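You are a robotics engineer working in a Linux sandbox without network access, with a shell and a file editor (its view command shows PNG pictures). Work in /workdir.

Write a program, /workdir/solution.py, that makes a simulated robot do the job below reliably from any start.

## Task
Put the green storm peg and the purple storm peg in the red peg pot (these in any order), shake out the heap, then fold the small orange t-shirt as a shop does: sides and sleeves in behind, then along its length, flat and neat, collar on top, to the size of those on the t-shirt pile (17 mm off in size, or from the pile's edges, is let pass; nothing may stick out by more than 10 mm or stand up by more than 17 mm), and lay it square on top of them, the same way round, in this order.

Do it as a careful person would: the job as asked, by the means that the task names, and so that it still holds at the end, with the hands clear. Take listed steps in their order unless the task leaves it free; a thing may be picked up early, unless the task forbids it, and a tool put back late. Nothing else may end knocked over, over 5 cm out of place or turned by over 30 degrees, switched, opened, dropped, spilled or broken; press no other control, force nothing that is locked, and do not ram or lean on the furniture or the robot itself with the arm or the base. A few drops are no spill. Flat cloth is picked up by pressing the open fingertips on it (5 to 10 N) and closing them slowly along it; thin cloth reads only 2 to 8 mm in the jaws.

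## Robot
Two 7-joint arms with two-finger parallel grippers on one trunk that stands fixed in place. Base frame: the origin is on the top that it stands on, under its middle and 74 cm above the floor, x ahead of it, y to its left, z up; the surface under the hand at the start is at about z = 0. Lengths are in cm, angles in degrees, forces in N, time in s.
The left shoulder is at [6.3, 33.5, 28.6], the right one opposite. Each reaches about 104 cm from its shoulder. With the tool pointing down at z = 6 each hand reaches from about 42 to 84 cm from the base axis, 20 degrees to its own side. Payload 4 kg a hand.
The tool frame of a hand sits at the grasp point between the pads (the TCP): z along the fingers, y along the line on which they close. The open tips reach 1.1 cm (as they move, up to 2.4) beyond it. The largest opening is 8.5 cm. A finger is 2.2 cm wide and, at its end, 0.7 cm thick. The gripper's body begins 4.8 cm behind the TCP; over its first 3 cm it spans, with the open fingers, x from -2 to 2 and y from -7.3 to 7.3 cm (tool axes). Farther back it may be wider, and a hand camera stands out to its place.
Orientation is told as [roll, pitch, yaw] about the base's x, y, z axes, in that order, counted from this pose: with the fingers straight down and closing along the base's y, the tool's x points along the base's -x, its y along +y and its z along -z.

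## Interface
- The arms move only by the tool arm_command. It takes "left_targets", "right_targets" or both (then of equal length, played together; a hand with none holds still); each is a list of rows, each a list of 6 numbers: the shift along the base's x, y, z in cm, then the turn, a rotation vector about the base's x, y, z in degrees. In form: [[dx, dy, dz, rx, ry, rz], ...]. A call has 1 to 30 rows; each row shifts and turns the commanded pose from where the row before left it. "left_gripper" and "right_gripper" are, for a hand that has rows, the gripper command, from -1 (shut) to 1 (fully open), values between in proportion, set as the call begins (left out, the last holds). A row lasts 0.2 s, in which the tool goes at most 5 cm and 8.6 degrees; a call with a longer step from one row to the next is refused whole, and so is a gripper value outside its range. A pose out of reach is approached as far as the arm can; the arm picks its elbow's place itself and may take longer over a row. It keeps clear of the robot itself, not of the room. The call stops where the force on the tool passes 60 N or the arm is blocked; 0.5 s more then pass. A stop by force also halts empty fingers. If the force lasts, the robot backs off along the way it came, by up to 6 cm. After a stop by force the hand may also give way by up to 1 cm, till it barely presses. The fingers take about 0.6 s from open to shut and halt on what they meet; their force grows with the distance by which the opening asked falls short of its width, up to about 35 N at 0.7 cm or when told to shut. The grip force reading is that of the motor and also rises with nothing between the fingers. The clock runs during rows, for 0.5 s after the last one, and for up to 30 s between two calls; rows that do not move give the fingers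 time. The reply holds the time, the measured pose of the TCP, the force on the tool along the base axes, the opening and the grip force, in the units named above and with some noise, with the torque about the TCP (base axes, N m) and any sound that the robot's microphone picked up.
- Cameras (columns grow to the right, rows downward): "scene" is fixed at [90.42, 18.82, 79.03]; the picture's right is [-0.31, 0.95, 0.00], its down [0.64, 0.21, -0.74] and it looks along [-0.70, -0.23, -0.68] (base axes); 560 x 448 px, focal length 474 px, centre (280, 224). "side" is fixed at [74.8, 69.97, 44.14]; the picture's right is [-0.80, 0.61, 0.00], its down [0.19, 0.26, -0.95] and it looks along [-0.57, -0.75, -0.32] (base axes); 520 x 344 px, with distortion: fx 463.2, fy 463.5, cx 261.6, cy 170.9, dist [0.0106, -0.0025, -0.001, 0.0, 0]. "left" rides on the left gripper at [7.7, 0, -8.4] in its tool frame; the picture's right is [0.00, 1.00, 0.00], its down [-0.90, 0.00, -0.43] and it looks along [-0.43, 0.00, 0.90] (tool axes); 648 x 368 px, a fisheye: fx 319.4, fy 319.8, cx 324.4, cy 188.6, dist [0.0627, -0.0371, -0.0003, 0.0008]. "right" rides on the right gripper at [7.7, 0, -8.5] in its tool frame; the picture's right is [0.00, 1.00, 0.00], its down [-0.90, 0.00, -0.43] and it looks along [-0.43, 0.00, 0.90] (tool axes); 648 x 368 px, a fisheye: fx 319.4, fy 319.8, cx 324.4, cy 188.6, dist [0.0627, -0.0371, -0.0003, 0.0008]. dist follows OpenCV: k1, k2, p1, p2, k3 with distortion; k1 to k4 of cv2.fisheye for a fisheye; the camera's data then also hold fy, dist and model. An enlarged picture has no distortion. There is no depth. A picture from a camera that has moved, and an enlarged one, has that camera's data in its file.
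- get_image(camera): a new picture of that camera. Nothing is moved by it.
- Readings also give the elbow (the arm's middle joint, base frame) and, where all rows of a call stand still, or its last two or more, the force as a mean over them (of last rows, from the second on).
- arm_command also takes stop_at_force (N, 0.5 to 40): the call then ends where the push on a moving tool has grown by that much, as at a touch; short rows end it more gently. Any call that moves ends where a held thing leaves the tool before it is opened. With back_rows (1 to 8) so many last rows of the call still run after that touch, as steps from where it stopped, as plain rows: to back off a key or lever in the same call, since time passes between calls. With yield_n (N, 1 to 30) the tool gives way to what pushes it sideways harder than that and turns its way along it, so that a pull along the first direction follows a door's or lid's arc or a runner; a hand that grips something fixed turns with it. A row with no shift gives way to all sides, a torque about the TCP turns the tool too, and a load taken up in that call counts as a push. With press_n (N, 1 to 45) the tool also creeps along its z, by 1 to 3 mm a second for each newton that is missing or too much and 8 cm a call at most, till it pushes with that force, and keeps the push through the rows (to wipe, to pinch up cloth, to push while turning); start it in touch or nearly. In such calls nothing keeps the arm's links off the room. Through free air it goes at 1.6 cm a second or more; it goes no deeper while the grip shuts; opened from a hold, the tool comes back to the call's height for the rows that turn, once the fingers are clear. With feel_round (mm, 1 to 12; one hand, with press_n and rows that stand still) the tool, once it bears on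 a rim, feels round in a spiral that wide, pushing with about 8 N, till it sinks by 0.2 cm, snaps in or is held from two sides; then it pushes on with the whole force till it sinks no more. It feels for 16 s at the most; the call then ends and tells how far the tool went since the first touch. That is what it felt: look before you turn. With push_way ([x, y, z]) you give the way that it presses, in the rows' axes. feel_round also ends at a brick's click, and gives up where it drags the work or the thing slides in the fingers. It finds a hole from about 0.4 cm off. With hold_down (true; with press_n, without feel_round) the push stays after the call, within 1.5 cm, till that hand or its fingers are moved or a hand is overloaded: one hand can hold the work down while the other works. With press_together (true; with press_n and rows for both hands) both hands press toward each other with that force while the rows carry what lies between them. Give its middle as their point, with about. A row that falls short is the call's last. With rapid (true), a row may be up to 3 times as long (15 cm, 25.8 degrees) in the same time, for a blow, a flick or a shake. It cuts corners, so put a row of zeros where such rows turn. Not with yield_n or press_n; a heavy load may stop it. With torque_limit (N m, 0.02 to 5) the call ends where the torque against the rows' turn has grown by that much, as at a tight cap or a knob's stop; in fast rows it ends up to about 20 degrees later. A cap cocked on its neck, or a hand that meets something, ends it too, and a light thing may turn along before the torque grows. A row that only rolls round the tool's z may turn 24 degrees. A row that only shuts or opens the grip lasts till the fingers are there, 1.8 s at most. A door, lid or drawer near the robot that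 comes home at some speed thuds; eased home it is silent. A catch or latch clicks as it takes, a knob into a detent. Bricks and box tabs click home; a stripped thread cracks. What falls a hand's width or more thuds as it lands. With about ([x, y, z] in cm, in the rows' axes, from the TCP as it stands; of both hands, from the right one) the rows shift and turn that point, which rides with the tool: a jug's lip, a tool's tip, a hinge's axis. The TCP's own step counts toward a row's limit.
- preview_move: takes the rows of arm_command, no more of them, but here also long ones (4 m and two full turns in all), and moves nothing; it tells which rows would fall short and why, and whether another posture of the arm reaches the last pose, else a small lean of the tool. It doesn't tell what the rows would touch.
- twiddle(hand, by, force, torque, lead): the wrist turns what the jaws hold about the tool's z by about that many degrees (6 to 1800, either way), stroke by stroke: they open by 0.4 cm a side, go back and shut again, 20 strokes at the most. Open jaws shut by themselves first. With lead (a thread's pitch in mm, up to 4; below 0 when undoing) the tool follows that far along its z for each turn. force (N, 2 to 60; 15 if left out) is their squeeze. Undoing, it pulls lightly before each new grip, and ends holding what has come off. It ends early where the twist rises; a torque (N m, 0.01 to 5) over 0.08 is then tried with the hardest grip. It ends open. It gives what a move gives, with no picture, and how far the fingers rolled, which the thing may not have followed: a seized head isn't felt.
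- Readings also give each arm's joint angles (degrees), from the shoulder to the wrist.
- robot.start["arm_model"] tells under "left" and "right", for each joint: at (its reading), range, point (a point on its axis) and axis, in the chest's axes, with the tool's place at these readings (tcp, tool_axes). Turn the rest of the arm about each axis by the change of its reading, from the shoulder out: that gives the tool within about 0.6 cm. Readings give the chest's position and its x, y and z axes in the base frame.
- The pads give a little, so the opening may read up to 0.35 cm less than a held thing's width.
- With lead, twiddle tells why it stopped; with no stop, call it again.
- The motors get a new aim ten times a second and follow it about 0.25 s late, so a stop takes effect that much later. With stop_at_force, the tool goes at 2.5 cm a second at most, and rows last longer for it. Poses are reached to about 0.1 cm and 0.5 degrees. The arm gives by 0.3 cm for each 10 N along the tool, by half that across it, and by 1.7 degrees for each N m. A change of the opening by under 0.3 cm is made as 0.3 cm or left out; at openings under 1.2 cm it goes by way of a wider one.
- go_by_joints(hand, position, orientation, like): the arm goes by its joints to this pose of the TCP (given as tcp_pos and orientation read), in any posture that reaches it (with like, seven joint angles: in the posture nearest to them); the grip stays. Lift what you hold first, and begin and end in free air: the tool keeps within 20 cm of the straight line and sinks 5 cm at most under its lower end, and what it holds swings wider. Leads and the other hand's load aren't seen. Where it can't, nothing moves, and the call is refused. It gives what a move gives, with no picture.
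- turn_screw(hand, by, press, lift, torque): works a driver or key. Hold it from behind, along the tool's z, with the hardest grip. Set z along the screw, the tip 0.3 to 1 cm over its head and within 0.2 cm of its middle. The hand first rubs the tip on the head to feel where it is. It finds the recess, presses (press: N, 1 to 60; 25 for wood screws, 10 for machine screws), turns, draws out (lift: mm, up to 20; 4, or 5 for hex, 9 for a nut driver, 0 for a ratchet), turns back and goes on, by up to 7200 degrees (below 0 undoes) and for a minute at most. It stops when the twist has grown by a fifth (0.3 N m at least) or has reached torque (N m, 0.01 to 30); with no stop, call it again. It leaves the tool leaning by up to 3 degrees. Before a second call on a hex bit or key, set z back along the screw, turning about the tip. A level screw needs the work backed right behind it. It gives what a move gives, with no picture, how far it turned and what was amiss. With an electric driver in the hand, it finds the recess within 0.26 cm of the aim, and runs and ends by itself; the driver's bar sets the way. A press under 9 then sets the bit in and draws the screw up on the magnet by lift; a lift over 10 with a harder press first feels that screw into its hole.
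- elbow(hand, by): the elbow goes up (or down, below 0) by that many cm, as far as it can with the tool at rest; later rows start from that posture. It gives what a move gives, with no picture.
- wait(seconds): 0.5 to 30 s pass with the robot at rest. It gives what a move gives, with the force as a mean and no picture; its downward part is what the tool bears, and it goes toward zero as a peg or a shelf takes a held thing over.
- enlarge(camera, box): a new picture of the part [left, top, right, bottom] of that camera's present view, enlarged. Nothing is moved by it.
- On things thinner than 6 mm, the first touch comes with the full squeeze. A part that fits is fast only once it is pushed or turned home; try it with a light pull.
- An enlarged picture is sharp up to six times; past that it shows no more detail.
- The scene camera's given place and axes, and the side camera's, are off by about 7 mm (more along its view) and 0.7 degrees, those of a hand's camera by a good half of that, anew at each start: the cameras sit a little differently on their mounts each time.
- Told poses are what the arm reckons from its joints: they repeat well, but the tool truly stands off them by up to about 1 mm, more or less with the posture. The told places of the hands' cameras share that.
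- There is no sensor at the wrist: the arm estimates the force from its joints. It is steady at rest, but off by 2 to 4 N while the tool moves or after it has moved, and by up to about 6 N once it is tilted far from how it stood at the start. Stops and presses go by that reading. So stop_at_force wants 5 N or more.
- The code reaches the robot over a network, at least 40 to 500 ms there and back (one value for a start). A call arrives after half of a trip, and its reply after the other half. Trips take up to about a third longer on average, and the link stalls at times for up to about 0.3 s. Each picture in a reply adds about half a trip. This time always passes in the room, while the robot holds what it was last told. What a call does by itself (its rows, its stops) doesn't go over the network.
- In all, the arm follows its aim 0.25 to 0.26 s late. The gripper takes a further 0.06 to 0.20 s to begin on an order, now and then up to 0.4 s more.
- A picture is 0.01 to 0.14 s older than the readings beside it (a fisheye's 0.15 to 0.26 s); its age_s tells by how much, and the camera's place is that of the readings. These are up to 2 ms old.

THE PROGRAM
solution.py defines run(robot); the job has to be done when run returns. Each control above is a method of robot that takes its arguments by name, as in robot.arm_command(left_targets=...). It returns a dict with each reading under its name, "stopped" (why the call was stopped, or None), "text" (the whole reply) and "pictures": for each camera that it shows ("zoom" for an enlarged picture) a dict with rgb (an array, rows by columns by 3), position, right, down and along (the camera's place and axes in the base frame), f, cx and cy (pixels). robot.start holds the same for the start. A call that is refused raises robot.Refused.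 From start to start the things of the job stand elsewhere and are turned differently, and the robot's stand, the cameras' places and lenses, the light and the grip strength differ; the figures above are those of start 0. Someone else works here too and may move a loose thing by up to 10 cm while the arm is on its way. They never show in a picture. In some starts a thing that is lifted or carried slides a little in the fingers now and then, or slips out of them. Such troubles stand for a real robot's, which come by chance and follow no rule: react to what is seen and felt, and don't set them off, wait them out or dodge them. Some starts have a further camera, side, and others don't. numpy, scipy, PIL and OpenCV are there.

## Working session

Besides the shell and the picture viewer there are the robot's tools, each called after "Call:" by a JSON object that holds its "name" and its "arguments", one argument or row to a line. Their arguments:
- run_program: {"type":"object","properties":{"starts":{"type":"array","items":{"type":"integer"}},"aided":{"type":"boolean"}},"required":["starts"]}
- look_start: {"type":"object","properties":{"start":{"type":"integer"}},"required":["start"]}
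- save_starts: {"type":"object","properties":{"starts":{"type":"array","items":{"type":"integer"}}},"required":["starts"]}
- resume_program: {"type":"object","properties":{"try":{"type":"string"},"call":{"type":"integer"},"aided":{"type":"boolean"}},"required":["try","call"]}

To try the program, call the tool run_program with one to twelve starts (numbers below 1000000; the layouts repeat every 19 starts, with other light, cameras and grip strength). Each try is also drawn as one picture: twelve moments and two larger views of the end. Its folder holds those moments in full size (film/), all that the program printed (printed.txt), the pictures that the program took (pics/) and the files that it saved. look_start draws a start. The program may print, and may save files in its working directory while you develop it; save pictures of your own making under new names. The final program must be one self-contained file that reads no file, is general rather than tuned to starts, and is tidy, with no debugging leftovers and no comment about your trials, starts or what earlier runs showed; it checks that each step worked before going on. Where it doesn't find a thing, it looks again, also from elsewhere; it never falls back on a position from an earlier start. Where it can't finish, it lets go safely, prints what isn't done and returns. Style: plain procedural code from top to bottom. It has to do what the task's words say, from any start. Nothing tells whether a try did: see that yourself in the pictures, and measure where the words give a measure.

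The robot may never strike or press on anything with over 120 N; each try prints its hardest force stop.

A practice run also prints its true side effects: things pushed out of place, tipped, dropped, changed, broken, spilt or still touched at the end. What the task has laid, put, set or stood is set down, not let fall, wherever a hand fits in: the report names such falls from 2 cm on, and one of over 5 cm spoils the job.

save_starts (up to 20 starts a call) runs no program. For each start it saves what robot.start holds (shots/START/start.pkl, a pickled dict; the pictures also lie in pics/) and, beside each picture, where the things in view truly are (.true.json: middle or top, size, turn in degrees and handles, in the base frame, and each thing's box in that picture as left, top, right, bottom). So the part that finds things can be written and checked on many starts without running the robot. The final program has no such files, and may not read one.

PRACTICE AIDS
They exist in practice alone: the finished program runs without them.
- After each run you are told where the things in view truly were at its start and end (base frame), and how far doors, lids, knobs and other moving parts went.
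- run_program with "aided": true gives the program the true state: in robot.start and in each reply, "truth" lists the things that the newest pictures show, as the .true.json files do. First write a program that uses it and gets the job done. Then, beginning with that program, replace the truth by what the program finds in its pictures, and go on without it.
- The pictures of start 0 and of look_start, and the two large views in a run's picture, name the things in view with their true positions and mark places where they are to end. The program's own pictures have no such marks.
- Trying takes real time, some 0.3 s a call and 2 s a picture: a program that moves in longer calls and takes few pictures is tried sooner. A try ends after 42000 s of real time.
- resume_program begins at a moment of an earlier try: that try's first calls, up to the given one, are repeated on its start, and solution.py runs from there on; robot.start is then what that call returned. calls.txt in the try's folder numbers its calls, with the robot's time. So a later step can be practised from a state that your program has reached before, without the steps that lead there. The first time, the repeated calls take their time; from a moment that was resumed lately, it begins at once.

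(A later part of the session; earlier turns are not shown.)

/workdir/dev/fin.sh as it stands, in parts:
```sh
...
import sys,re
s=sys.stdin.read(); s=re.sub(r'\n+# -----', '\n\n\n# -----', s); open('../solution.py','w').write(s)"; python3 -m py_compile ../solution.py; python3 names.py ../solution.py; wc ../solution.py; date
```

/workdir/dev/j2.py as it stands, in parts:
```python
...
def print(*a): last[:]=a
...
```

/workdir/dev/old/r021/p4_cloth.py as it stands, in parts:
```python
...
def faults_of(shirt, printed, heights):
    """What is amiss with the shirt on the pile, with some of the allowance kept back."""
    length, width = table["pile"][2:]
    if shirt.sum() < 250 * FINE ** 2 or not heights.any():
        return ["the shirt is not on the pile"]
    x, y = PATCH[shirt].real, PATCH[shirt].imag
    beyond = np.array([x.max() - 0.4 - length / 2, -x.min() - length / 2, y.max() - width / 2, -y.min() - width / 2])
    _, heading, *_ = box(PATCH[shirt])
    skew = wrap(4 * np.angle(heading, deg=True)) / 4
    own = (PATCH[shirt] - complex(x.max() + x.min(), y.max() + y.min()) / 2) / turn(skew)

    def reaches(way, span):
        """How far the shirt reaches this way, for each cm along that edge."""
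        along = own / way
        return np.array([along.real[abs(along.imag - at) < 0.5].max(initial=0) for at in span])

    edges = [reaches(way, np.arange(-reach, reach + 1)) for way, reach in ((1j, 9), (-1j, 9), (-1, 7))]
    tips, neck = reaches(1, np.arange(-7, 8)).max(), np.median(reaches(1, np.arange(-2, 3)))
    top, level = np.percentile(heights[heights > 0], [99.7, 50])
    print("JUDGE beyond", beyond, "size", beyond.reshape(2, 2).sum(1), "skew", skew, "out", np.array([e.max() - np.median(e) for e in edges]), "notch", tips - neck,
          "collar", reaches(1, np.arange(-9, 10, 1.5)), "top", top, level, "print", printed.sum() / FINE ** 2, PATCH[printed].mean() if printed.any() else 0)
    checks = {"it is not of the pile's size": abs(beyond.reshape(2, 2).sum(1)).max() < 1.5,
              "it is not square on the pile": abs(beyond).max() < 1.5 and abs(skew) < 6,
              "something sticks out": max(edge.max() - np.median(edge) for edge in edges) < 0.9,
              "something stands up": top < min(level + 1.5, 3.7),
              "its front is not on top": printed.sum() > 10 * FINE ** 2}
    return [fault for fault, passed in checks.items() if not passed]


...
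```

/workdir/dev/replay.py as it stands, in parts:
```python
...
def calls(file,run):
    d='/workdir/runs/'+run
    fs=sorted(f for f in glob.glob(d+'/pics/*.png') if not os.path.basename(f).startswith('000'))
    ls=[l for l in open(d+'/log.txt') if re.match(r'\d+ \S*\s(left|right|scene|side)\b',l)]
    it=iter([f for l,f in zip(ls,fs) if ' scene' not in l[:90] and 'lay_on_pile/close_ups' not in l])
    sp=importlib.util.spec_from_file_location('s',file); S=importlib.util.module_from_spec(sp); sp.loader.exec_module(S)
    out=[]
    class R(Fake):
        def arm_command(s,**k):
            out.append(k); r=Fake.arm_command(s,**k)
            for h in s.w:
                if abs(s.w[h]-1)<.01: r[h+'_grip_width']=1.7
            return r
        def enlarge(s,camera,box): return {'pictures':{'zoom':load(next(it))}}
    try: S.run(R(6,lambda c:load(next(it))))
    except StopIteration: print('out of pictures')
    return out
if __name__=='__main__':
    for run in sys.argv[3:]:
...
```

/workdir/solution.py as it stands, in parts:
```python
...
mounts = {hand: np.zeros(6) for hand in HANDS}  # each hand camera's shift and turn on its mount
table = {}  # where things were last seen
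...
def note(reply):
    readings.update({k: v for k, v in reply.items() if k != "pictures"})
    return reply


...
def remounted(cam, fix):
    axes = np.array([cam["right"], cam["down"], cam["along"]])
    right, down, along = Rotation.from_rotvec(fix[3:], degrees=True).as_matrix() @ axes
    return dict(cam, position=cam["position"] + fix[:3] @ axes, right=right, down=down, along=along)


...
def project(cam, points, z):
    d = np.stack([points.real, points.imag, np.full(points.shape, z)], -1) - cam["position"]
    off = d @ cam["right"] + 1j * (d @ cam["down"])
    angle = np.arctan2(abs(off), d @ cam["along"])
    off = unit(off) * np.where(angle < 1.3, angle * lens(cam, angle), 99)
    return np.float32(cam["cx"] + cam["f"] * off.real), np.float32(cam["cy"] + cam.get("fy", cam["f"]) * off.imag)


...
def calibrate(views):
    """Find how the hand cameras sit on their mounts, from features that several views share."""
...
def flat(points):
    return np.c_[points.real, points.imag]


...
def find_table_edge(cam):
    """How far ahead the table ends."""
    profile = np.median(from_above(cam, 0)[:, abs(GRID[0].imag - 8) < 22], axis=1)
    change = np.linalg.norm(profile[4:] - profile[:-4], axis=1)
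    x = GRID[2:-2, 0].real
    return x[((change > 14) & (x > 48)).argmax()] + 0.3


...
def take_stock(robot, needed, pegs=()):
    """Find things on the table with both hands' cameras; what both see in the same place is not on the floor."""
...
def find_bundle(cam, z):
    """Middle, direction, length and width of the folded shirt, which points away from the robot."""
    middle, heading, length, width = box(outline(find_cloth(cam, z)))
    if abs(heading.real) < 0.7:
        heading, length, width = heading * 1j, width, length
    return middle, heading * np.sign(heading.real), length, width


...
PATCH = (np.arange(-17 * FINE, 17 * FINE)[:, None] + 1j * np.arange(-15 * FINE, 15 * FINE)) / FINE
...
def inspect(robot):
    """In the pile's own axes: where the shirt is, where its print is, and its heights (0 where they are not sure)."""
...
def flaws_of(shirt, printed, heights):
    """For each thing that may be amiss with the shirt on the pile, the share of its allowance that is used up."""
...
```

Call:
{"name": "run_program", "arguments": {
  "starts": [1900,2852,3806,4758,5713,6665,7618,8553,9507,10462,11416,12367]
}}

```text
start 1900: the program ran to its end; ended at 380 s after 198 calls; force stops 0; side effects: none; picture: runs/025_start1900/film.png
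truly, at the start (base frame, cm): green storm peg middle [48.3, -31.7, 1.2], turned -92.0 degrees; red peg pot middle [32.2, -29.5, 3.4], turned 172.0 degrees; purple storm peg middle [42.4, -30.9, 1.2], turned -106.0 degrees; small orange t-shirt middle [36.8, -3.6, 3.0], its own corners (two of the hem, then the upper outer ends) [[36.0, 3.5, 0.2], [36.6, -2.0, 0.1], [26.6, -7.2, 0.1], [44.3, 2.4, 0.1]], the middle of its top edge [34.1, -12.2, 0.4], 20% lying open; peg tray middle [38.9, -30.4, 0.6], turned 82.0 degrees
truly, at the end (base frame, cm): green storm peg middle [31.8, -29.4, 1.6], turned -172.0 degrees; red peg pot middle [32.2, -29.5, 3.4], turned 172.0 degrees; purple storm peg middle [32.3, -29.5, 3.2], turned -173.0 degrees; small orange t-shirt middle [37.2, 47.2, 7.3], its own corners (two of the hem, then the upper outer ends) [[29.2, 45.0, 7.1], [29.1, 50.5, 7.2], [32.1, 47.1, 6.7], [35.4, 45.8, 7.6]], the middle of its top edge [26.4, 47.5, 7.0], 28% lying open; folded yellow t-shirt middle [37.2, 47.1, 5.2], turned 85.0 degrees; folded green t-shirt middle [37.8, 46.8, 3.1], turned 86.0 degrees; folded blue t-shirt middle [36.8, 48.0, 1.0], turned 84.0 degrees
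Done.

start 2852: the program ran to its end; ended at 435 s after 210 calls; force stops 0; side effects: none; picture: runs/025_start2852/film.png
truly, at the start (base frame, cm): green storm peg middle [39.1, -28.3, 1.2], turned -96.0 degrees; red peg pot middle [23.2, -25.0, 3.4], turned 168.0 degrees; purple storm peg middle [33.2, -27.1, 1.2], turned -110.0 degrees; small orange t-shirt middle [29.2, 3.1, 3.0], its own corners (two of the hem, then the upper outer ends) [[30.0, -3.9, 0.2], [29.4, 1.6, 0.1], [39.4, 6.8, 0.1], [21.7, -2.8, 0.1]], the middle of its top edge [31.9, 11.8, 0.4], 20% lying open; peg tray middle [29.8, -26.4, 0.6], turned 78.0 degrees
truly, at the end (base frame, cm): green storm peg middle [23.0, -25.1, 1.6], turned -156.0 degrees; red peg pot middle [23.2, -24.9, 3.4], turned 169.0 degrees; purple storm peg middle [23.1, -24.9, 3.2], turned -157.0 degrees; small orange t-shirt middle [34.8, 49.5, 7.3], its own corners (two of the hem, then the upper outer ends) [[26.6, 49.0, 7.1], [28.6, 53.8, 7.1], [32.9, 49.4, 6.7], [33.1, 54.1, 7.8]], the middle of its top edge [24.2, 52.2, 5.9], 29% lying open; folded yellow t-shirt middle [35.3, 49.4, 5.2], turned 69.0 degrees; folded green t-shirt middle [35.8, 49.0, 3.1], turned 70.0 degrees; folded blue t-shirt middle [35.2, 49.8, 1.0], turned 68.0 degrees
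Done.

start 3806: the program ran to its end; ended at 418 s after 218 calls; force stops 0; side effects: none; picture: runs/025_start3806/film.png
truly, at the start (base frame, cm): green storm peg middle [37.5, -32.2, 1.2], turned -78.0 degrees; red peg pot middle [21.3, -33.8, 3.4], turned -174.0 degrees; purple storm peg middle [31.5, -32.8, 1.2], turned -92.0 degrees; small orange t-shirt middle [29.2, -1.9, 3.0], its own corners (two of the hem, then the upper outer ends) [[30.0, -8.9, 0.2], [29.4, -3.4, 0.1], [39.4, 1.8, 0.1], [21.7, -7.8, 0.1]], the middle of its top edge [31.9, 6.8, 0.4], 20% lying open; peg tray middle [28.0, -33.1, 0.6], turned 96.0 degrees
truly, at the end (base frame, cm): green storm peg middle [21.7, -34.0, 1.6], turned -5.0 degrees; red peg pot middle [21.3, -33.8, 3.4], turned -174.0 degrees; purple storm peg middle [21.6, -33.6, 3.2], turned 176.0 degrees; small orange t-shirt middle [33.2, 43.1, 7.3], its own corners (two of the hem, then the upper outer ends) [[26.9, 38.4, 7.1], [24.4, 42.0, 7.2], [31.8, 39.3, 7.1], [29.1, 46.0, 7.6]], the middle of its top edge [23.2, 37.6, 6.4], 28% lying open; folded yellow t-shirt middle [32.7, 43.3, 5.2], turned 113.0 degrees; folded green t-shirt middle [33.2, 43.5, 3.1], turned 114.0 degrees; folded blue t-shirt middle [32.0, 43.9, 1.0], turned 112.0 degrees
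Done.

start 4758: the program ran to its end; ended at 449 s after 189 calls; force stops 0; side effects: none; picture: runs/025_start4758/film.png
truly, at the start (base frame, cm): green storm peg middle [39.0, -27.0, 1.2], turned -87.0 degrees; red peg pot middle [22.7, -26.0, 3.4], turned 177.0 degrees; purple storm peg middle [33.0, -26.7, 1.2], turned -101.0 degrees; small orange t-shirt middle [29.2, 3.1, 3.0], its own corners (two of the hem, then the upper outer ends) [[30.0, -3.9, 0.2], [29.4, 1.6, 0.1], [39.4, 6.8, 0.1], [21.7, -2.8, 0.1]], the middle of its top edge [31.9, 11.8, 0.4], 20% lying open; peg tray middle [29.5, -26.4, 0.6], turned 87.0 degrees
truly, at the end (base frame, cm): green storm peg middle [22.4, -26.0, 1.6], turned -157.0 degrees; red peg pot middle [22.8, -26.0, 3.4], turned 177.0 degrees; purple storm peg middle [22.4, -26.1, 3.2], turned -155.0 degrees; small orange t-shirt middle [31.2, 53.0, 7.4], its own corners (two of the hem, then the upper outer ends) [[24.3, 46.8, 7.3], [22.6, 50.6, 7.5], [29.7, 53.6, 6.7], [32.9, 53.8, 7.9]], the middle of its top edge [21.6, 47.2, 6.4], 28% lying open; folded yellow t-shirt middle [30.5, 53.1, 5.2], turned 121.0 degrees; folded green t-shirt middle [31.0, 53.3, 3.1], turned 122.0 degrees; folded blue t-shirt middle [29.8, 53.7, 1.0], turned 119.0 degrees
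Done.

start 5713: the program ran to its end; ended at 2307 s after 1014 calls; force stops 0; side effects: none; picture: runs/025_start5713/film.png
truly, at the start (base frame, cm): green storm peg middle [39.4, -27.9, 1.2], turned -99.0 degrees; red peg pot middle [23.6, -23.6, 3.4], turned 165.0 degrees; purple storm peg middle [33.6, -26.3, 1.2], turned -113.0 degrees; small orange t-shirt middle [31.8, 1.4, 3.0], its own corners (two of the hem, then the upper outer ends) [[31.0, 8.5, 0.2], [31.6, 3.0, 0.1], [21.6, -2.2, 0.1], [39.3, 7.4, 0.1]], the middle of its top edge [29.1, -7.2, 0.4], 20% lying open; peg tray middle [30.2, -25.4, 0.6], turned 75.0 degrees
truly, at the end (base frame, cm): green storm peg middle [23.7, -23.7, 1.6], turned -154.0 degrees; red peg pot middle [23.7, -23.6, 3.4], turned 165.0 degrees; purple storm peg middle [23.7, -23.5, 3.2], turned -150.0 degrees; small orange t-shirt middle [26.8, 51.2, 7.2], its own corners (two of the hem, then the upper outer ends) [[21.0, 52.2, 7.1], [21.9, 57.6, 7.2], [24.7, 49.2, 7.1], [25.1, 55.5, 7.3]], the middle of its top edge [17.4, 55.8, 4.0], 29% lying open; folded yellow t-shirt middle [28.4, 51.0, 5.2], turned 71.0 degrees; folded green t-shirt middle [28.8, 50.2, 3.1], turned 72.0 degrees; folded blue t-shirt middle [28.2, 51.1, 1.0], turned 69.0 degrees
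Trying again: the shirt is not of the pile's size
Trying again: the shirt is not square on the pile
Trying again: the shirt's neck does not show
Trying again: the shirt is not square on the pile
Trying again: the shirt is not square on the pile
Not done: the shirt is not square on the pile

start 6665: the program ran to its end; ended at 763 s after 355 calls; force stops 0; side effects: none; picture: runs/025_start6665/film.png
truly, at the start (base frame, cm): green storm peg middle [43.2, -25.4, 1.2], turned -104.0 degrees; red peg pot middle [27.9, -19.8, 3.4], turned 160.0 degrees; purple storm peg middle [37.5, -23.4, 1.2], turned -118.0 degrees; small orange t-shirt middle [36.8, 1.4, 3.0], its own corners (two of the hem, then the upper outer ends) [[36.0, 8.5, 0.2], [36.6, 3.0, 0.1], [26.6, -2.2, 0.1], [44.3, 7.4, 0.1]], the middle of its top edge [34.1, -7.2, 0.4], 20% lying open; peg tray middle [34.2, -22.2, 0.6], turned 70.0 degrees; folded yellow t-shirt middle [34.5, 49.5, 5.2], turned 98.0 degrees; folded green t-shirt middle [35.1, 49.4, 3.1], turned 99.0 degrees; folded blue t-shirt middle [33.7, 49.5, 1.0], turned 96.0 degrees
truly, at the end (base frame, cm): green storm peg middle [28.5, -19.6, 1.6], turned -151.0 degrees; red peg pot middle [27.7, -19.7, 3.4], turned 160.0 degrees; purple storm peg middle [28.1, -19.6, 3.2], turned -151.0 degrees; small orange t-shirt middle [34.7, 48.8, 7.4], its own corners (two of the hem, then the upper outer ends) [[27.1, 47.5, 8.0], [26.7, 50.4, 7.3], [32.5, 44.7, 7.1], [31.9, 51.4, 7.5]], the middle of its top edge [24.3, 47.5, 6.4], 27% lying open; folded yellow t-shirt middle [34.6, 49.6, 5.2], turned 98.0 degrees; folded green t-shirt middle [35.1, 49.5, 3.1], turned 99.0 degrees; folded blue t-shirt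 middle [33.7, 49.5, 1.0], turned 96.0 degrees; peg tray middle [34.2, -22.2, 0.6], turned 70.0 degrees
Trying again: the shirt is not of the pile's size
Done.

start 7618: the program ran to its end; ended at 504 s after 229 calls; force stops 0; side effects: none; picture: runs/025_start7618/film.png
truly, at the start (base frame, cm): green storm peg middle [44.8, -28.3, 1.2], turned -65.0 degrees; red peg pot middle [29.4, -33.6, 3.4], turned -161.0 degrees; purple storm peg middle [39.1, -30.3, 1.2], turned -79.0 degrees; small orange t-shirt middle [34.2, -6.8, 3.0], its own corners (two of the hem, then the upper outer ends) [[35.0, -13.9, 0.2], [34.4, -8.4, 0.1], [44.4, -3.2, 0.1], [26.7, -12.8, 0.1]], the middle of its top edge [36.9, 1.8, 0.4], 20% lying open; peg tray middle [35.8, -31.4, 0.6], turned 109.0 degrees; folded yellow t-shirt middle [40.5, 37.3, 5.2], turned 99.0 degrees
truly, at the end (base frame, cm): green storm peg middle [29.7, -33.4, 1.6], turned -3.0 degrees; red peg pot middle [29.3, -33.6, 3.4], turned -161.0 degrees; purple storm peg middle [29.6, -33.4, 3.2], turned -3.0 degrees; small orange t-shirt middle [41.4, 37.1, 7.3], its own corners (two of the hem, then the upper outer ends) [[33.8, 34.0, 7.1], [31.5, 38.1, 7.1], [39.6, 33.6, 7.2], [39.5, 40.1, 7.5]], the middle of its top edge [31.3, 34.1, 6.5], 27% lying open; folded yellow t-shirt middle [40.5, 37.3, 5.2], turned 99.0 degrees; folded green t-shirt middle [41.1, 37.3, 3.1], turned 100.0 degrees; folded blue t-shirt middle [39.7, 37.2, 1.0], turned 97.0 degrees
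Done.

start 8553: the program ran to its end; ended at 925 s after 425 calls; force stops 0; side effects: none; picture: runs/025_start8553/film.png
truly, at the start (base frame, cm): green storm peg middle [41.9, -29.6, 1.2], turned -98.0 degrees; red peg pot middle [26.1, -25.6, 3.4], turned 166.0 degrees; purple storm peg middle [36.1, -28.1, 1.2], turned -112.0 degrees; small orange t-shirt middle [29.2, 3.2, 3.0], its own corners (two of the hem, then the upper outer ends) [[30.0, -3.9, 0.2], [29.4, 1.6, 0.1], [39.4, 6.8, 0.1], [21.7, -2.8, 0.1]], the middle of its top edge [31.9, 11.8, 0.4], 20% lying open; peg tray middle [32.7, -27.3, 0.6], turned 76.0 degrees
truly, at the end (base frame, cm): green storm peg middle [26.1, -25.6, 1.6], turned -161.0 degrees; red peg pot middle [26.1, -25.6, 3.4], turned 166.0 degrees; purple storm peg middle [26.2, -25.4, 3.2], turned -158.0 degrees; small orange t-shirt middle [28.9, 50.2, 7.3], its own corners (two of the hem, then the upper outer ends) [[19.6, 48.7, 7.4], [20.9, 53.8, 7.1], [26.6, 50.1, 7.1], [28.1, 53.4, 8.3]], the middle of its top edge [18.5, 50.2, 6.4], 27% lying open; folded yellow t-shirt middle [28.8, 50.6, 5.2], turned 87.0 degrees; folded green t-shirt middle [29.1, 49.5, 3.1], turned 89.0 degrees; folded blue t-shirt middle [27.3, 48.9, 1.0], turned 91.0 degrees
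Trying again: the shirt is not square on the pile
Trying again: a place on the shirt is out of reach
Done.

start 9507: the program ran to its end; ended at 418 s after 198 calls; force stops 0; side effects: none; picture: runs/025_start9507/film.png
truly, at the start (base frame, cm): green storm peg middle [41.1, -23.4, 1.2], turned -64.0 degrees; red peg pot middle [25.7, -28.9, 3.4], turned -160.0 degrees; purple storm peg middle [35.4, -25.4, 1.2], turned -78.0 degrees; small orange t-shirt middle [29.2, 3.1, 3.0], its own corners (two of the hem, then the upper outer ends) [[30.0, -3.9, 0.2], [29.4, 1.6, 0.1], [39.4, 6.8, 0.1], [21.7, -2.8, 0.1]], the middle of its top edge [31.9, 11.8, 0.4], 20% lying open; peg tray middle [32.1, -26.6, 0.6], turned 110.0 degrees
truly, at the end (base frame, cm): green storm peg middle [26.7, -29.4, 1.6], turned 9.0 degrees; red peg pot middle [26.0, -29.0, 3.4], turned -161.0 degrees; purple storm peg middle [25.7, -27.3, 1.6], turned -168.0 degrees; small orange t-shirt middle [31.8, 50.7, 7.4], its own corners (two of the hem, then the upper outer ends) [[23.6, 48.8, 7.2], [24.9, 51.5, 7.2], [28.4, 47.6, 7.3], [30.4, 53.0, 7.5]], the middle of its top edge [20.5, 50.4, 6.4], 28% lying open; folded yellow t-shirt middle [31.0, 50.6, 5.2], turned 84.0 degrees; folded green t-shirt middle [31.2, 49.5, 3.1], turned 88.0 degrees; folded blue t-shirt middle [30.1, 50.5, 1.0], turned 86.0 degrees
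Done.

start 10462: the program ran to its end; ended at 486 s after 220 calls; force stops 0; side effects: none; picture: runs/025_start10462/film.png
truly, at the start (base frame, cm): green storm peg middle [46.5, -36.2, 1.2], turned -92.0 degrees; red peg pot middle [30.4, -34.0, 3.4], turned 172.0 degrees; purple storm peg middle [40.6, -35.4, 1.2], turned -106.0 degrees; small orange t-shirt middle [34.2, -6.9, 3.0], its own corners (two of the hem, then the upper outer ends) [[35.0, -13.9, 0.2], [34.4, -8.4, 0.1], [44.4, -3.2, 0.1], [26.7, -12.8, 0.1]], the middle of its top edge [36.9, 1.8, 0.4], 20% lying open; peg tray middle [37.1, -34.9, 0.6], turned 82.0 degrees
truly, at the end (base frame, cm): green storm peg middle [30.1, -33.3, 1.6], turned -2.0 degrees; red peg pot middle [30.3, -33.9, 3.4], turned 173.0 degrees; purple storm peg middle [30.1, -35.6, 1.6], turned 172.0 degrees; small orange t-shirt middle [36.8, 42.8, 7.4], its own corners (two of the hem, then the upper outer ends) [[28.3, 40.9, 7.2], [27.6, 44.0, 7.3], [36.7, 43.5, 6.7], [39.2, 42.0, 8.6]], the middle of its top edge [26.2, 42.4, 6.4], 26% lying open; folded yellow t-shirt middle [35.9, 42.7, 5.2], turned 93.0 degrees; folded green t-shirt middle [36.5, 42.6, 3.1], turned 94.0 degrees; folded blue t-shirt middle [35.1, 43.1, 1.0], turned 92.0 degrees
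Done.

start 11416: the program ran to its end; ended at 455 s after 224 calls; force stops 0; side effects: none; picture: runs/025_start11416/film.png
truly, at the start (base frame, cm): green storm peg middle [41.9, -25.1, 1.2], turned -78.0 degrees; red peg pot middle [25.7, -26.9, 3.4], turned -174.0 degrees; purple storm peg middle [35.9, -25.7, 1.2], turned -92.0 degrees; small orange t-shirt middle [31.8, 1.4, 3.0], its own corners (two of the hem, then the upper outer ends) [[31.0, 8.5, 0.2], [31.6, 3.0, 0.1], [21.6, -2.2, 0.1], [39.3, 7.4, 0.1]], the middle of its top edge [29.1, -7.2, 0.4], 20% lying open; peg tray middle [32.4, -26.1, 0.6], turned 96.0 degrees
truly, at the end (base frame, cm): green storm peg middle [25.7, -27.3, 1.6], turned 17.0 degrees; red peg pot middle [25.7, -27.0, 3.4], turned -174.0 degrees; purple storm peg middle [25.6, -27.0, 3.2], turned -165.0 degrees; small orange t-shirt middle [34.9, 50.9, 7.3], its own corners (two of the hem, then the upper outer ends) [[28.3, 47.4, 7.2], [26.4, 52.1, 7.4], [31.4, 48.1, 6.7], [33.1, 53.6, 8.1]], the middle of its top edge [23.2, 49.1, 6.3], 29% lying open; folded yellow t-shirt middle [34.2, 51.0, 5.2], turned 96.0 degrees; folded green t-shirt middle [34.8, 50.9, 3.1], turned 97.0 degrees; folded blue t-shirt middle [33.4, 51.2, 1.0], turned 94.0 degrees
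Done.

start 12367: the program ran to its end; ended at 1399 s after 564 calls; force stops 0; side effects: none; picture: runs/025_start12367/film.png
truly, at the start (base frame, cm): green storm peg middle [40.3, -25.3, 1.2], turned -76.0 degrees; red peg pot middle [24.2, -27.6, 3.4], turned -172.0 degrees; purple storm peg middle [34.4, -26.1, 1.2], turned -90.0 degrees; small orange t-shirt middle [31.8, 1.4, 3.0], its own corners (two of the hem, then the upper outer ends) [[31.0, 8.5, 0.2], [31.6, 3.0, 0.1], [21.6, -2.2, 0.1], [39.3, 7.4, 0.1]], the middle of its top edge [29.1, -7.2, 0.4], 20% lying open; peg tray middle [30.9, -26.6, 0.6], turned 98.0 degrees; folded yellow t-shirt middle [28.6, 47.4, 5.2], turned 83.0 degrees; folded green t-shirt middle [29.2, 47.2, 3.1], turned 85.0 degrees
truly, at the end (base frame, cm): green storm peg middle [24.7, -27.8, 1.6], turned 17.0 degrees; red peg pot middle [24.4, -27.8, 3.4], turned -171.0 degrees; purple storm peg middle [24.6, -27.5, 3.2], turned -163.0 degrees; small orange t-shirt middle [28.6, 47.2, 7.4], its own corners (two of the hem, then the upper outer ends) [[20.7, 48.1, 7.2], [21.6, 49.9, 7.7], [27.2, 46.8, 6.9], [27.3, 48.7, 7.5]], the middle of its top edge [17.6, 49.1, 6.3], 28% lying open; folded yellow t-shirt middle [28.7, 47.9, 5.2], turned 83.0 degrees; folded green t-shirt middle [29.2, 47.3, 3.1], turned 84.0 degrees; folded blue t-shirt middle [28.2, 48.7, 1.0], turned 82.0 degrees
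Trying again: the shirt is not square on the pile
Trying again: the shirt's neck does not show
Trying again: the shirt is not square on the pile
Done.
```

```bash
cd /workdir/dev; cp ../solution.py old/solution_025.py; cat > m1.py <<'E'
"""m1.py RUN [all]: measure the shirt on the pile from an unaided run's pictures"""
import sys,glob,os,json,pickle,numpy as np,cv2,importlib.util
from multiprocessing import Pool
np.set_printoptions(precision=1,suppress=True,linewidth=250)
def load(f):
    c=json.load(open(f[:-4]+'.json')); c={k:(np.array(v) if isinstance(v,list) and k!='dist' else v) for k,v in c.items()}
    c['rgb']=cv2.imread(f)[...,::-1].copy(); return c
def one(d):
    sp=importlib.util.spec_from_file_location('s',d+'/solution.py'); S=importlib.util.module_from_spec(sp); sp.loader.exec_module(S)
    fs=sorted((f for f in glob.glob(d+'/pics/*.png') if not os.path.basename(f).startswith('000')),key=lambda f:int(os.path.basename(f).split('_')[0]))
    kind=[f.split('_')[-1][:-4] for f in fs]
    views=[(k,load(f)) for k,f in zip(kind[:8],fs[:8])]; S.calibrate(views)
    S.table['edge']=max(S.find_table_edge(S.remounted(c,S.mounts[h])) for h,c in views[-2:])
    S.glance=lambda *a:0
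    class R:
        def __init__(s,l): s.l=iter(l)
        def get_image(s,camera): return {'pictures':{camera:load(next(s.l))}}
        def enlarge(s,camera,box): return {'pictures':{'zoom':load(next(s.l))}}
    out=[]; i=0
    while i<len(fs):
        if kind[i]!='zoom': i+=1; continue
        j=i
        while j<len(fs) and kind[j]=='zoom': j+=1
        S.take_stock(R(fs[i-3:i-1]),('pile',)); pile=S.table['pile']
        bundle=S.find_bundle(S.remounted(load(fs[i-1]),S.mounts['right']),1.0)
        res=[]
        for k in (i,j-2):
            try:
                shirt,printed,heights=S.inspect(R(fs[k:k+2])); fl=S.flaws_of(shirt,printed,heights)
            except S.Setback: continue
            P=S.flat(S.PATCH[shirt]); L,W=pile[2:]
            beyond=np.array([P[:,0].max()-.4-L/2,-P[:,0].min()-L/2,P[:,1].max()-W/2,-P[:,1].min()-W/2])
            cams=[S.remounted(load(f),S.mounts['left']) for f in fs[k:k+2]]
            v=[cv2.remap(c['rgb'],*S.project(c,pile[0]+pile[1]*S.PATCH,7.5),cv2.INTER_LINEAR) for c in cams]
            res.append(dict(beyond=beyond,fl=fl,view=v,heights=heights,shirt=shirt,star=S.PATCH[printed].mean() if printed.any() else 0,top=np.percentile(heights[heights>0],[99.7,50])))
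        out.append(dict(pile=pile,bundle=bundle,res=res,rounds=(j-i)//2-1)); i=j
    return out
if __name__=='__main__':
    ds=sorted(glob.glob(f'/workdir/runs/{sys.argv[1]}_start*'),key=lambda d:int(d.split('start')[1]))
    A=dict(zip(ds,Pool(6).map(one,ds))); pickle.dump(A,open(f'm_{sys.argv[1]}.pkl','wb'))
    T=[[],[]]
    for d,out in A.items():
        for n,a in enumerate(out):
            if not a['res']: print(d[23:],n,'not on the pile'); continue
            r=a['res'][-1]; p=a['pile']
            print(d[23:].ljust(6),n,'pile %.1f,%.1f @%.0f %.1fx%.1f'%(p[0].real,p[0].imag,np.angle(p[1]*-1j,deg=True),*p[2:]),'len %.1f w %.1f'%a['bundle'][2:],'first',a['res'][0]['beyond'],'last',r['beyond'],'star %.1f'%r['star'].real,'top',r['top'],a['rounds'],[round(float(v),2) for v in r['fl'].values()])
            im=np.ascontiguousarray(r['view'][0][...,::-1]); L,W=p[2:]
            cv2.rectangle(im,(int(150-W*5),int(170-L*5)),(int(150+W*5),int(170+L*5)),(255,255,255),1)
            im=np.ascontiguousarray(im[::-1,::-1])
            for c,t in (((255,255,255),3),((0,0,0),1)): cv2.putText(im,f'{d[23:]} #{n}',(2,14),0,0.5,c,t)
            T[n<len(out)-1].append(im)
    for t,f in zip(T,'ab'):
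        if not t: continue
        while len(t)%6: t.append(t[0]*0)
        cv2.imwrite(f'/workdir/v/{f}.png',np.vstack([np.hstack(t[i:i+6]) for i in range(0,len(t),6)]))
E
time python3 m1.py 025
```

```text
1900   0 pile 37.2,47.2 @86 23.1x19.1 len 24.9 w 19.3 first [-0.2 -0.9  0.4 -0.3] last [ 0.5 -0.7  0.3 -0. ] star -5.1 top [2.9 2.1] 2 [0.12, 0.39, 0.28, 0.47, 0.28, 0.31]
2852   0 pile 35.4,49.3 @69 23.1x18.9 len 25.1 w 19.8 first [ 0.8 -1.6  0.6  0.1] last [ 0.7 -1.4  0.4  0.2] star -3.5 top [2.8 2.1] 1 [0.36, 0.8, 0.35, 0.41, 0.43, 0.32]
3806   0 pile 32.7,42.9 @112 22.6x19.1 len 24.5 w 19.2 first [ 0.4 -0.5 -0.2  0.2] last [ 0.2 -0.2 -0.   0.1] star -4.9 top [2.6 2.1] 1 [0.01, 0.16, 0.11, 0.29, 0.33, 0.31]
4758   0 pile 30.3,52.8 @121 22.9x18.9 len 24.5 w 19.4 first [-0.3 -0.3  0.7 -0.4] last [-0.2 -0.1  0.7 -0.2] star -5.9 top [2.9 2.2] 1 [0.24, 0.38, 0.38, 0.41, 0.22, 0.33]
5713   0 pile 28.5,50.3 @70 22.9x18.8 len 24.3 w 19.3 first [ 0.4 -1.4  1.   0.4] last [ 0.4 -1.   1.   0.5] star -4.8 top [2.7 2. ] 1 [0.88, 0.73, 0.28, 0.41, 0.38, 0.31]
5713   1 pile 28.4,50.5 @71 23.0x18.8 len 24.3 w 19.2 first [ 0.9 -2.   1.7 -0.1] last [ 0.5 -1.7  1.3 -0. ] star -2.7 top [2.9 2.1] 1 [0.76, 0.99, 0.4, 0.47, 0.45, 0.31]
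5713   2 pile 28.4,50.5 @71 22.8x18.8 len 24.2 w 20.4 first [ 2.  -3.9  1.7 -0.2] last [ 1.6 -2.9  1.3  0.7] star -0.2 top [3.  1.9] 4 [1.17, 1.72, 0.49, 0.65, 0.42, 0.32]
5713   3 pile 28.6,50.7 @71 22.9x18.8 len 24.5 w 19.0 first [ 0.6 -2.6  0.8 -0.1] last [ 0.6 -2.2  0.8 -0.1] star -2.2 top [2.8 2.1] 1 [0.9, 1.27, 0.52, 0.41, 0.29, 0.33]
5713   4 pile 28.5,50.8 @71 22.9x18.8 len 24.5 w 19.5 first [ 1.7 -3.9  1.2  0.3] last [ 1.3 -2.7  0.9  0.4] star -0.2 top [2.9 2.1] 2 [0.87, 1.61, 0.45, 0.47, 0.4, 0.34]
6665   0 pile 34.5,49.1 @97 22.5x18.7 len 23.6 w 19.1 first [ 0.  -1.8  0.4  0. ] last [-0.2 -1.5  0.4  0.2] star -4.8 top [2.7 2. ] 1 [0.96, 0.86, 0.4, 0.41, 0.15, 0.28]
6665   1 pile 34.4,49.2 @98 22.5x18.7 len 24.5 w 19.2 first [ 0.7 -0.9  0.6 -0.5] last [ 0.2 -0.6  0.7 -0.4] star -4.7 top [2.6 2.1] 1 [0.19, 0.39, 0.21, 0.29, 0.49, 0.3]
7618   0 pile 40.4,37.3 @98 22.6x19.0 len 24.1 w 19.2 first [-0.3 -0.6  0.7 -0.4] last [-0.4 -0.2  0.9 -0.1] star -5.5 top [2.7 2.1] 1 [0.46, 0.52, 0.19, 0.35, 0.26, 0.27]
8553   0 pile 28.3,49.0 @91 22.7x18.8 len 24.2 w 19.1 first [ 0.5 -1.8  0.6 -0.4] last [ 0.3 -1.4  0.4  0.1] star -3.8 top [2.6 2. ] 1 [0.68, 0.84, 0.28, 0.35, 0.27, 0.31]
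8553   1 pile 28.9,50.4 @87 22.8x18.7 len 24.3 w 19.3 first [-0.1 -1.3  1.1  0.2] last [-0.3 -1.1  1.   0.5] star -5.2 top [2.7 2. ] 1 [0.92, 0.64, 0.39, 0.41, 0.41, 0.31]
9507   0 pile 31.2,50.4 @84 22.6x18.7 len 23.6 w 18.6 first [ 0.5 -0.8 -0.   0.6] last [ 0.4 -0.6 -0.1  0.8] star -4.4 top [2.6 2. ] 1 [0.38, 0.47, 0.66, 0.35, 0.28, 0.3]
10462  0 pile 35.9,42.7 @94 22.8x18.8 len 24.1 w 19.3 first [-0.4 -0.8  0.2 -0. ] last [-0.4 -0.7  0.1 -0. ] star -5.4 top [2.9 2.2] 1 [0.67, 0.43, 0.38, 0.41, 0.14, 0.31]
11416  0 pile 34.2,51.1 @96 22.9x18.9 len 24.5 w 19.4 first [ 0.1 -0.8  0.6 -0.1] last [-0.1 -0.3  0.3  0.1] star -5.4 top [2.5 1.9] 1 [0.28, 0.2, 0.15, 0.35, 0.28, 0.31]
12367  0 pile 28.8,47.3 @83 22.9x18.7 len 24.4 w 19.0 first [ 1.2 -1.9 -0.1  0.3] last [ 0.8 -1.7 -0.3  0.4] star -3.3 top [2.8 2.1] 1 [0.57, 1.02, 0.2, 0.41, 0.34, 0.32]
12367  1 pile 28.9,47.5 @84 23.0x18.8 len 24.6 w 19.0 first [ 1.8 -2.   1.2 -0.6] last [ 1.6 -1.6  1.1 -0.4] star -3.2 top [2.5 2.1] 1 [0.42, 0.95, 0.2, 0.24, 0.4, 0.31]
12367  2 pile 28.9,47.7 @83 22.8x18.8 len 24.9 w 19.2 first [ 0.7 -1.8  1.  -0.6] last [ 0.5 -1.6  1.1 -0.5] star -3.6 top [2.9 2.3] 1 [0.67, 0.95, 0.36, 0.41, 0.24, 0.32]
real	0m42.479s
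user	1m18.380s
sys	0m3.032s
```

View /workdir/v/a.png

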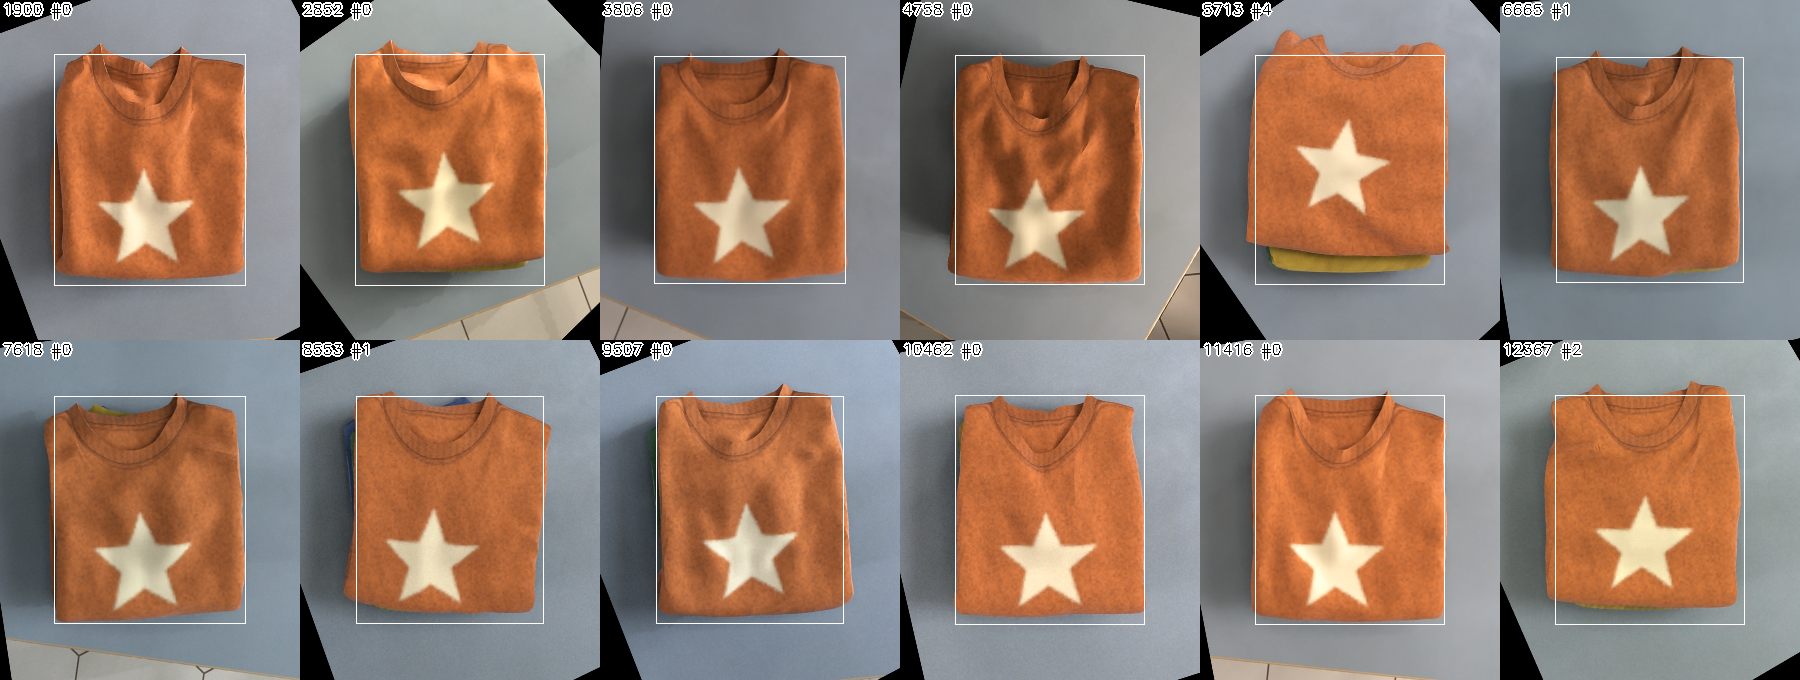

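View /workdir/v/b.png

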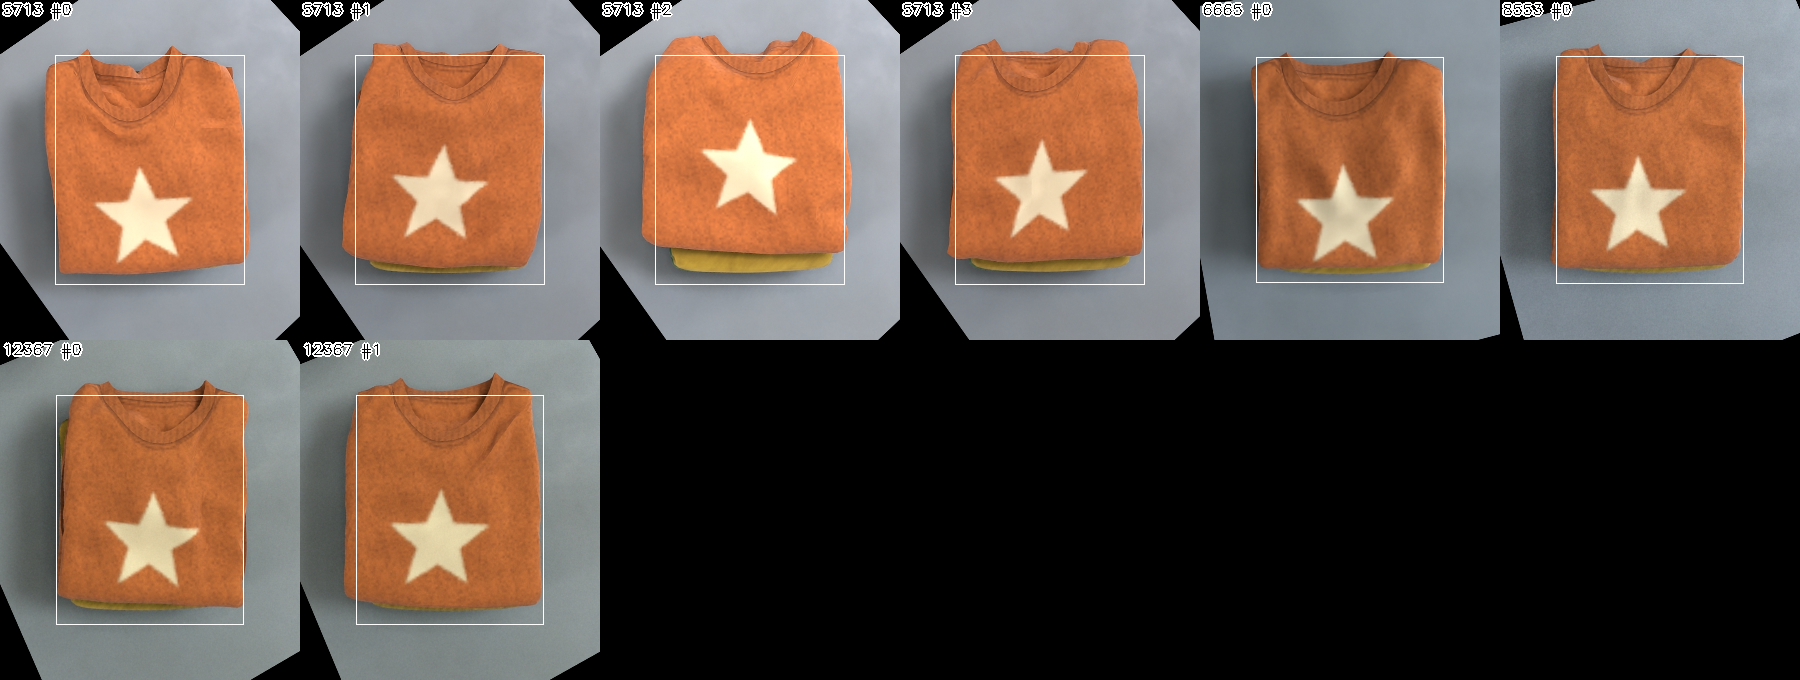

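```bash
cd /workdir/dev; wc -l p*.py; cat p5_job.py
```

```text
  166 p1_arms.py
  243 p2_see.py
  183 p3_pegs.py
  553 p4_cloth.py
   36 p5_job.py
 1181 total


# ---------------------------------------------------------------- the job

def shelve_shirt(robot):
    """Fold the shirt onto the pile, beginning anew while it is not right; gives what is amiss at the end."""
    hand, way = "right", 0
    for _ in range(6):
        try:
            y = fold_sides(robot, *spread(robot, hand, way))
            fold_hem(robot, y)
            lay_on_pile(robot, y)
            flaws = neaten(robot)
        except (Setback, robot.Refused) as trouble:
            flaws = {str(trouble): np.inf}
            put_back(robot)
        print("RESULT", {k[-12:]: round(float(v), 2) for k, v in flaws.items()})  #D
        spent = readings["time_s"] / PATIENCE
        if max(flaws.values()) < min(0.75 + 0.4 * spent, 1) or spent > 1:  # a narrow pass is redone while there is time
            break
        print("Trying again:", max(flaws, key=flaws.get))
        hand, way = "left", 0.5 + 1j
    return [flaw for flaw, share in flaws.items() if share > 1]


def run(robot):
    note(robot.start)
    try:
        survey(robot)
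        undone = [f"the {name} peg is not in the pot" for name in pot_pegs(robot)]
        undone += ["the shirt is not folded"] if undone else shelve_shirt(robot)
    except robot.Refused as trouble:
        undone = [f"the job was broken off: {trouble}"]
        with suppress(robot.Refused):
            let_go(robot)
    print("Not done: " + "; ".join(undone) if undone else "Done.")
```

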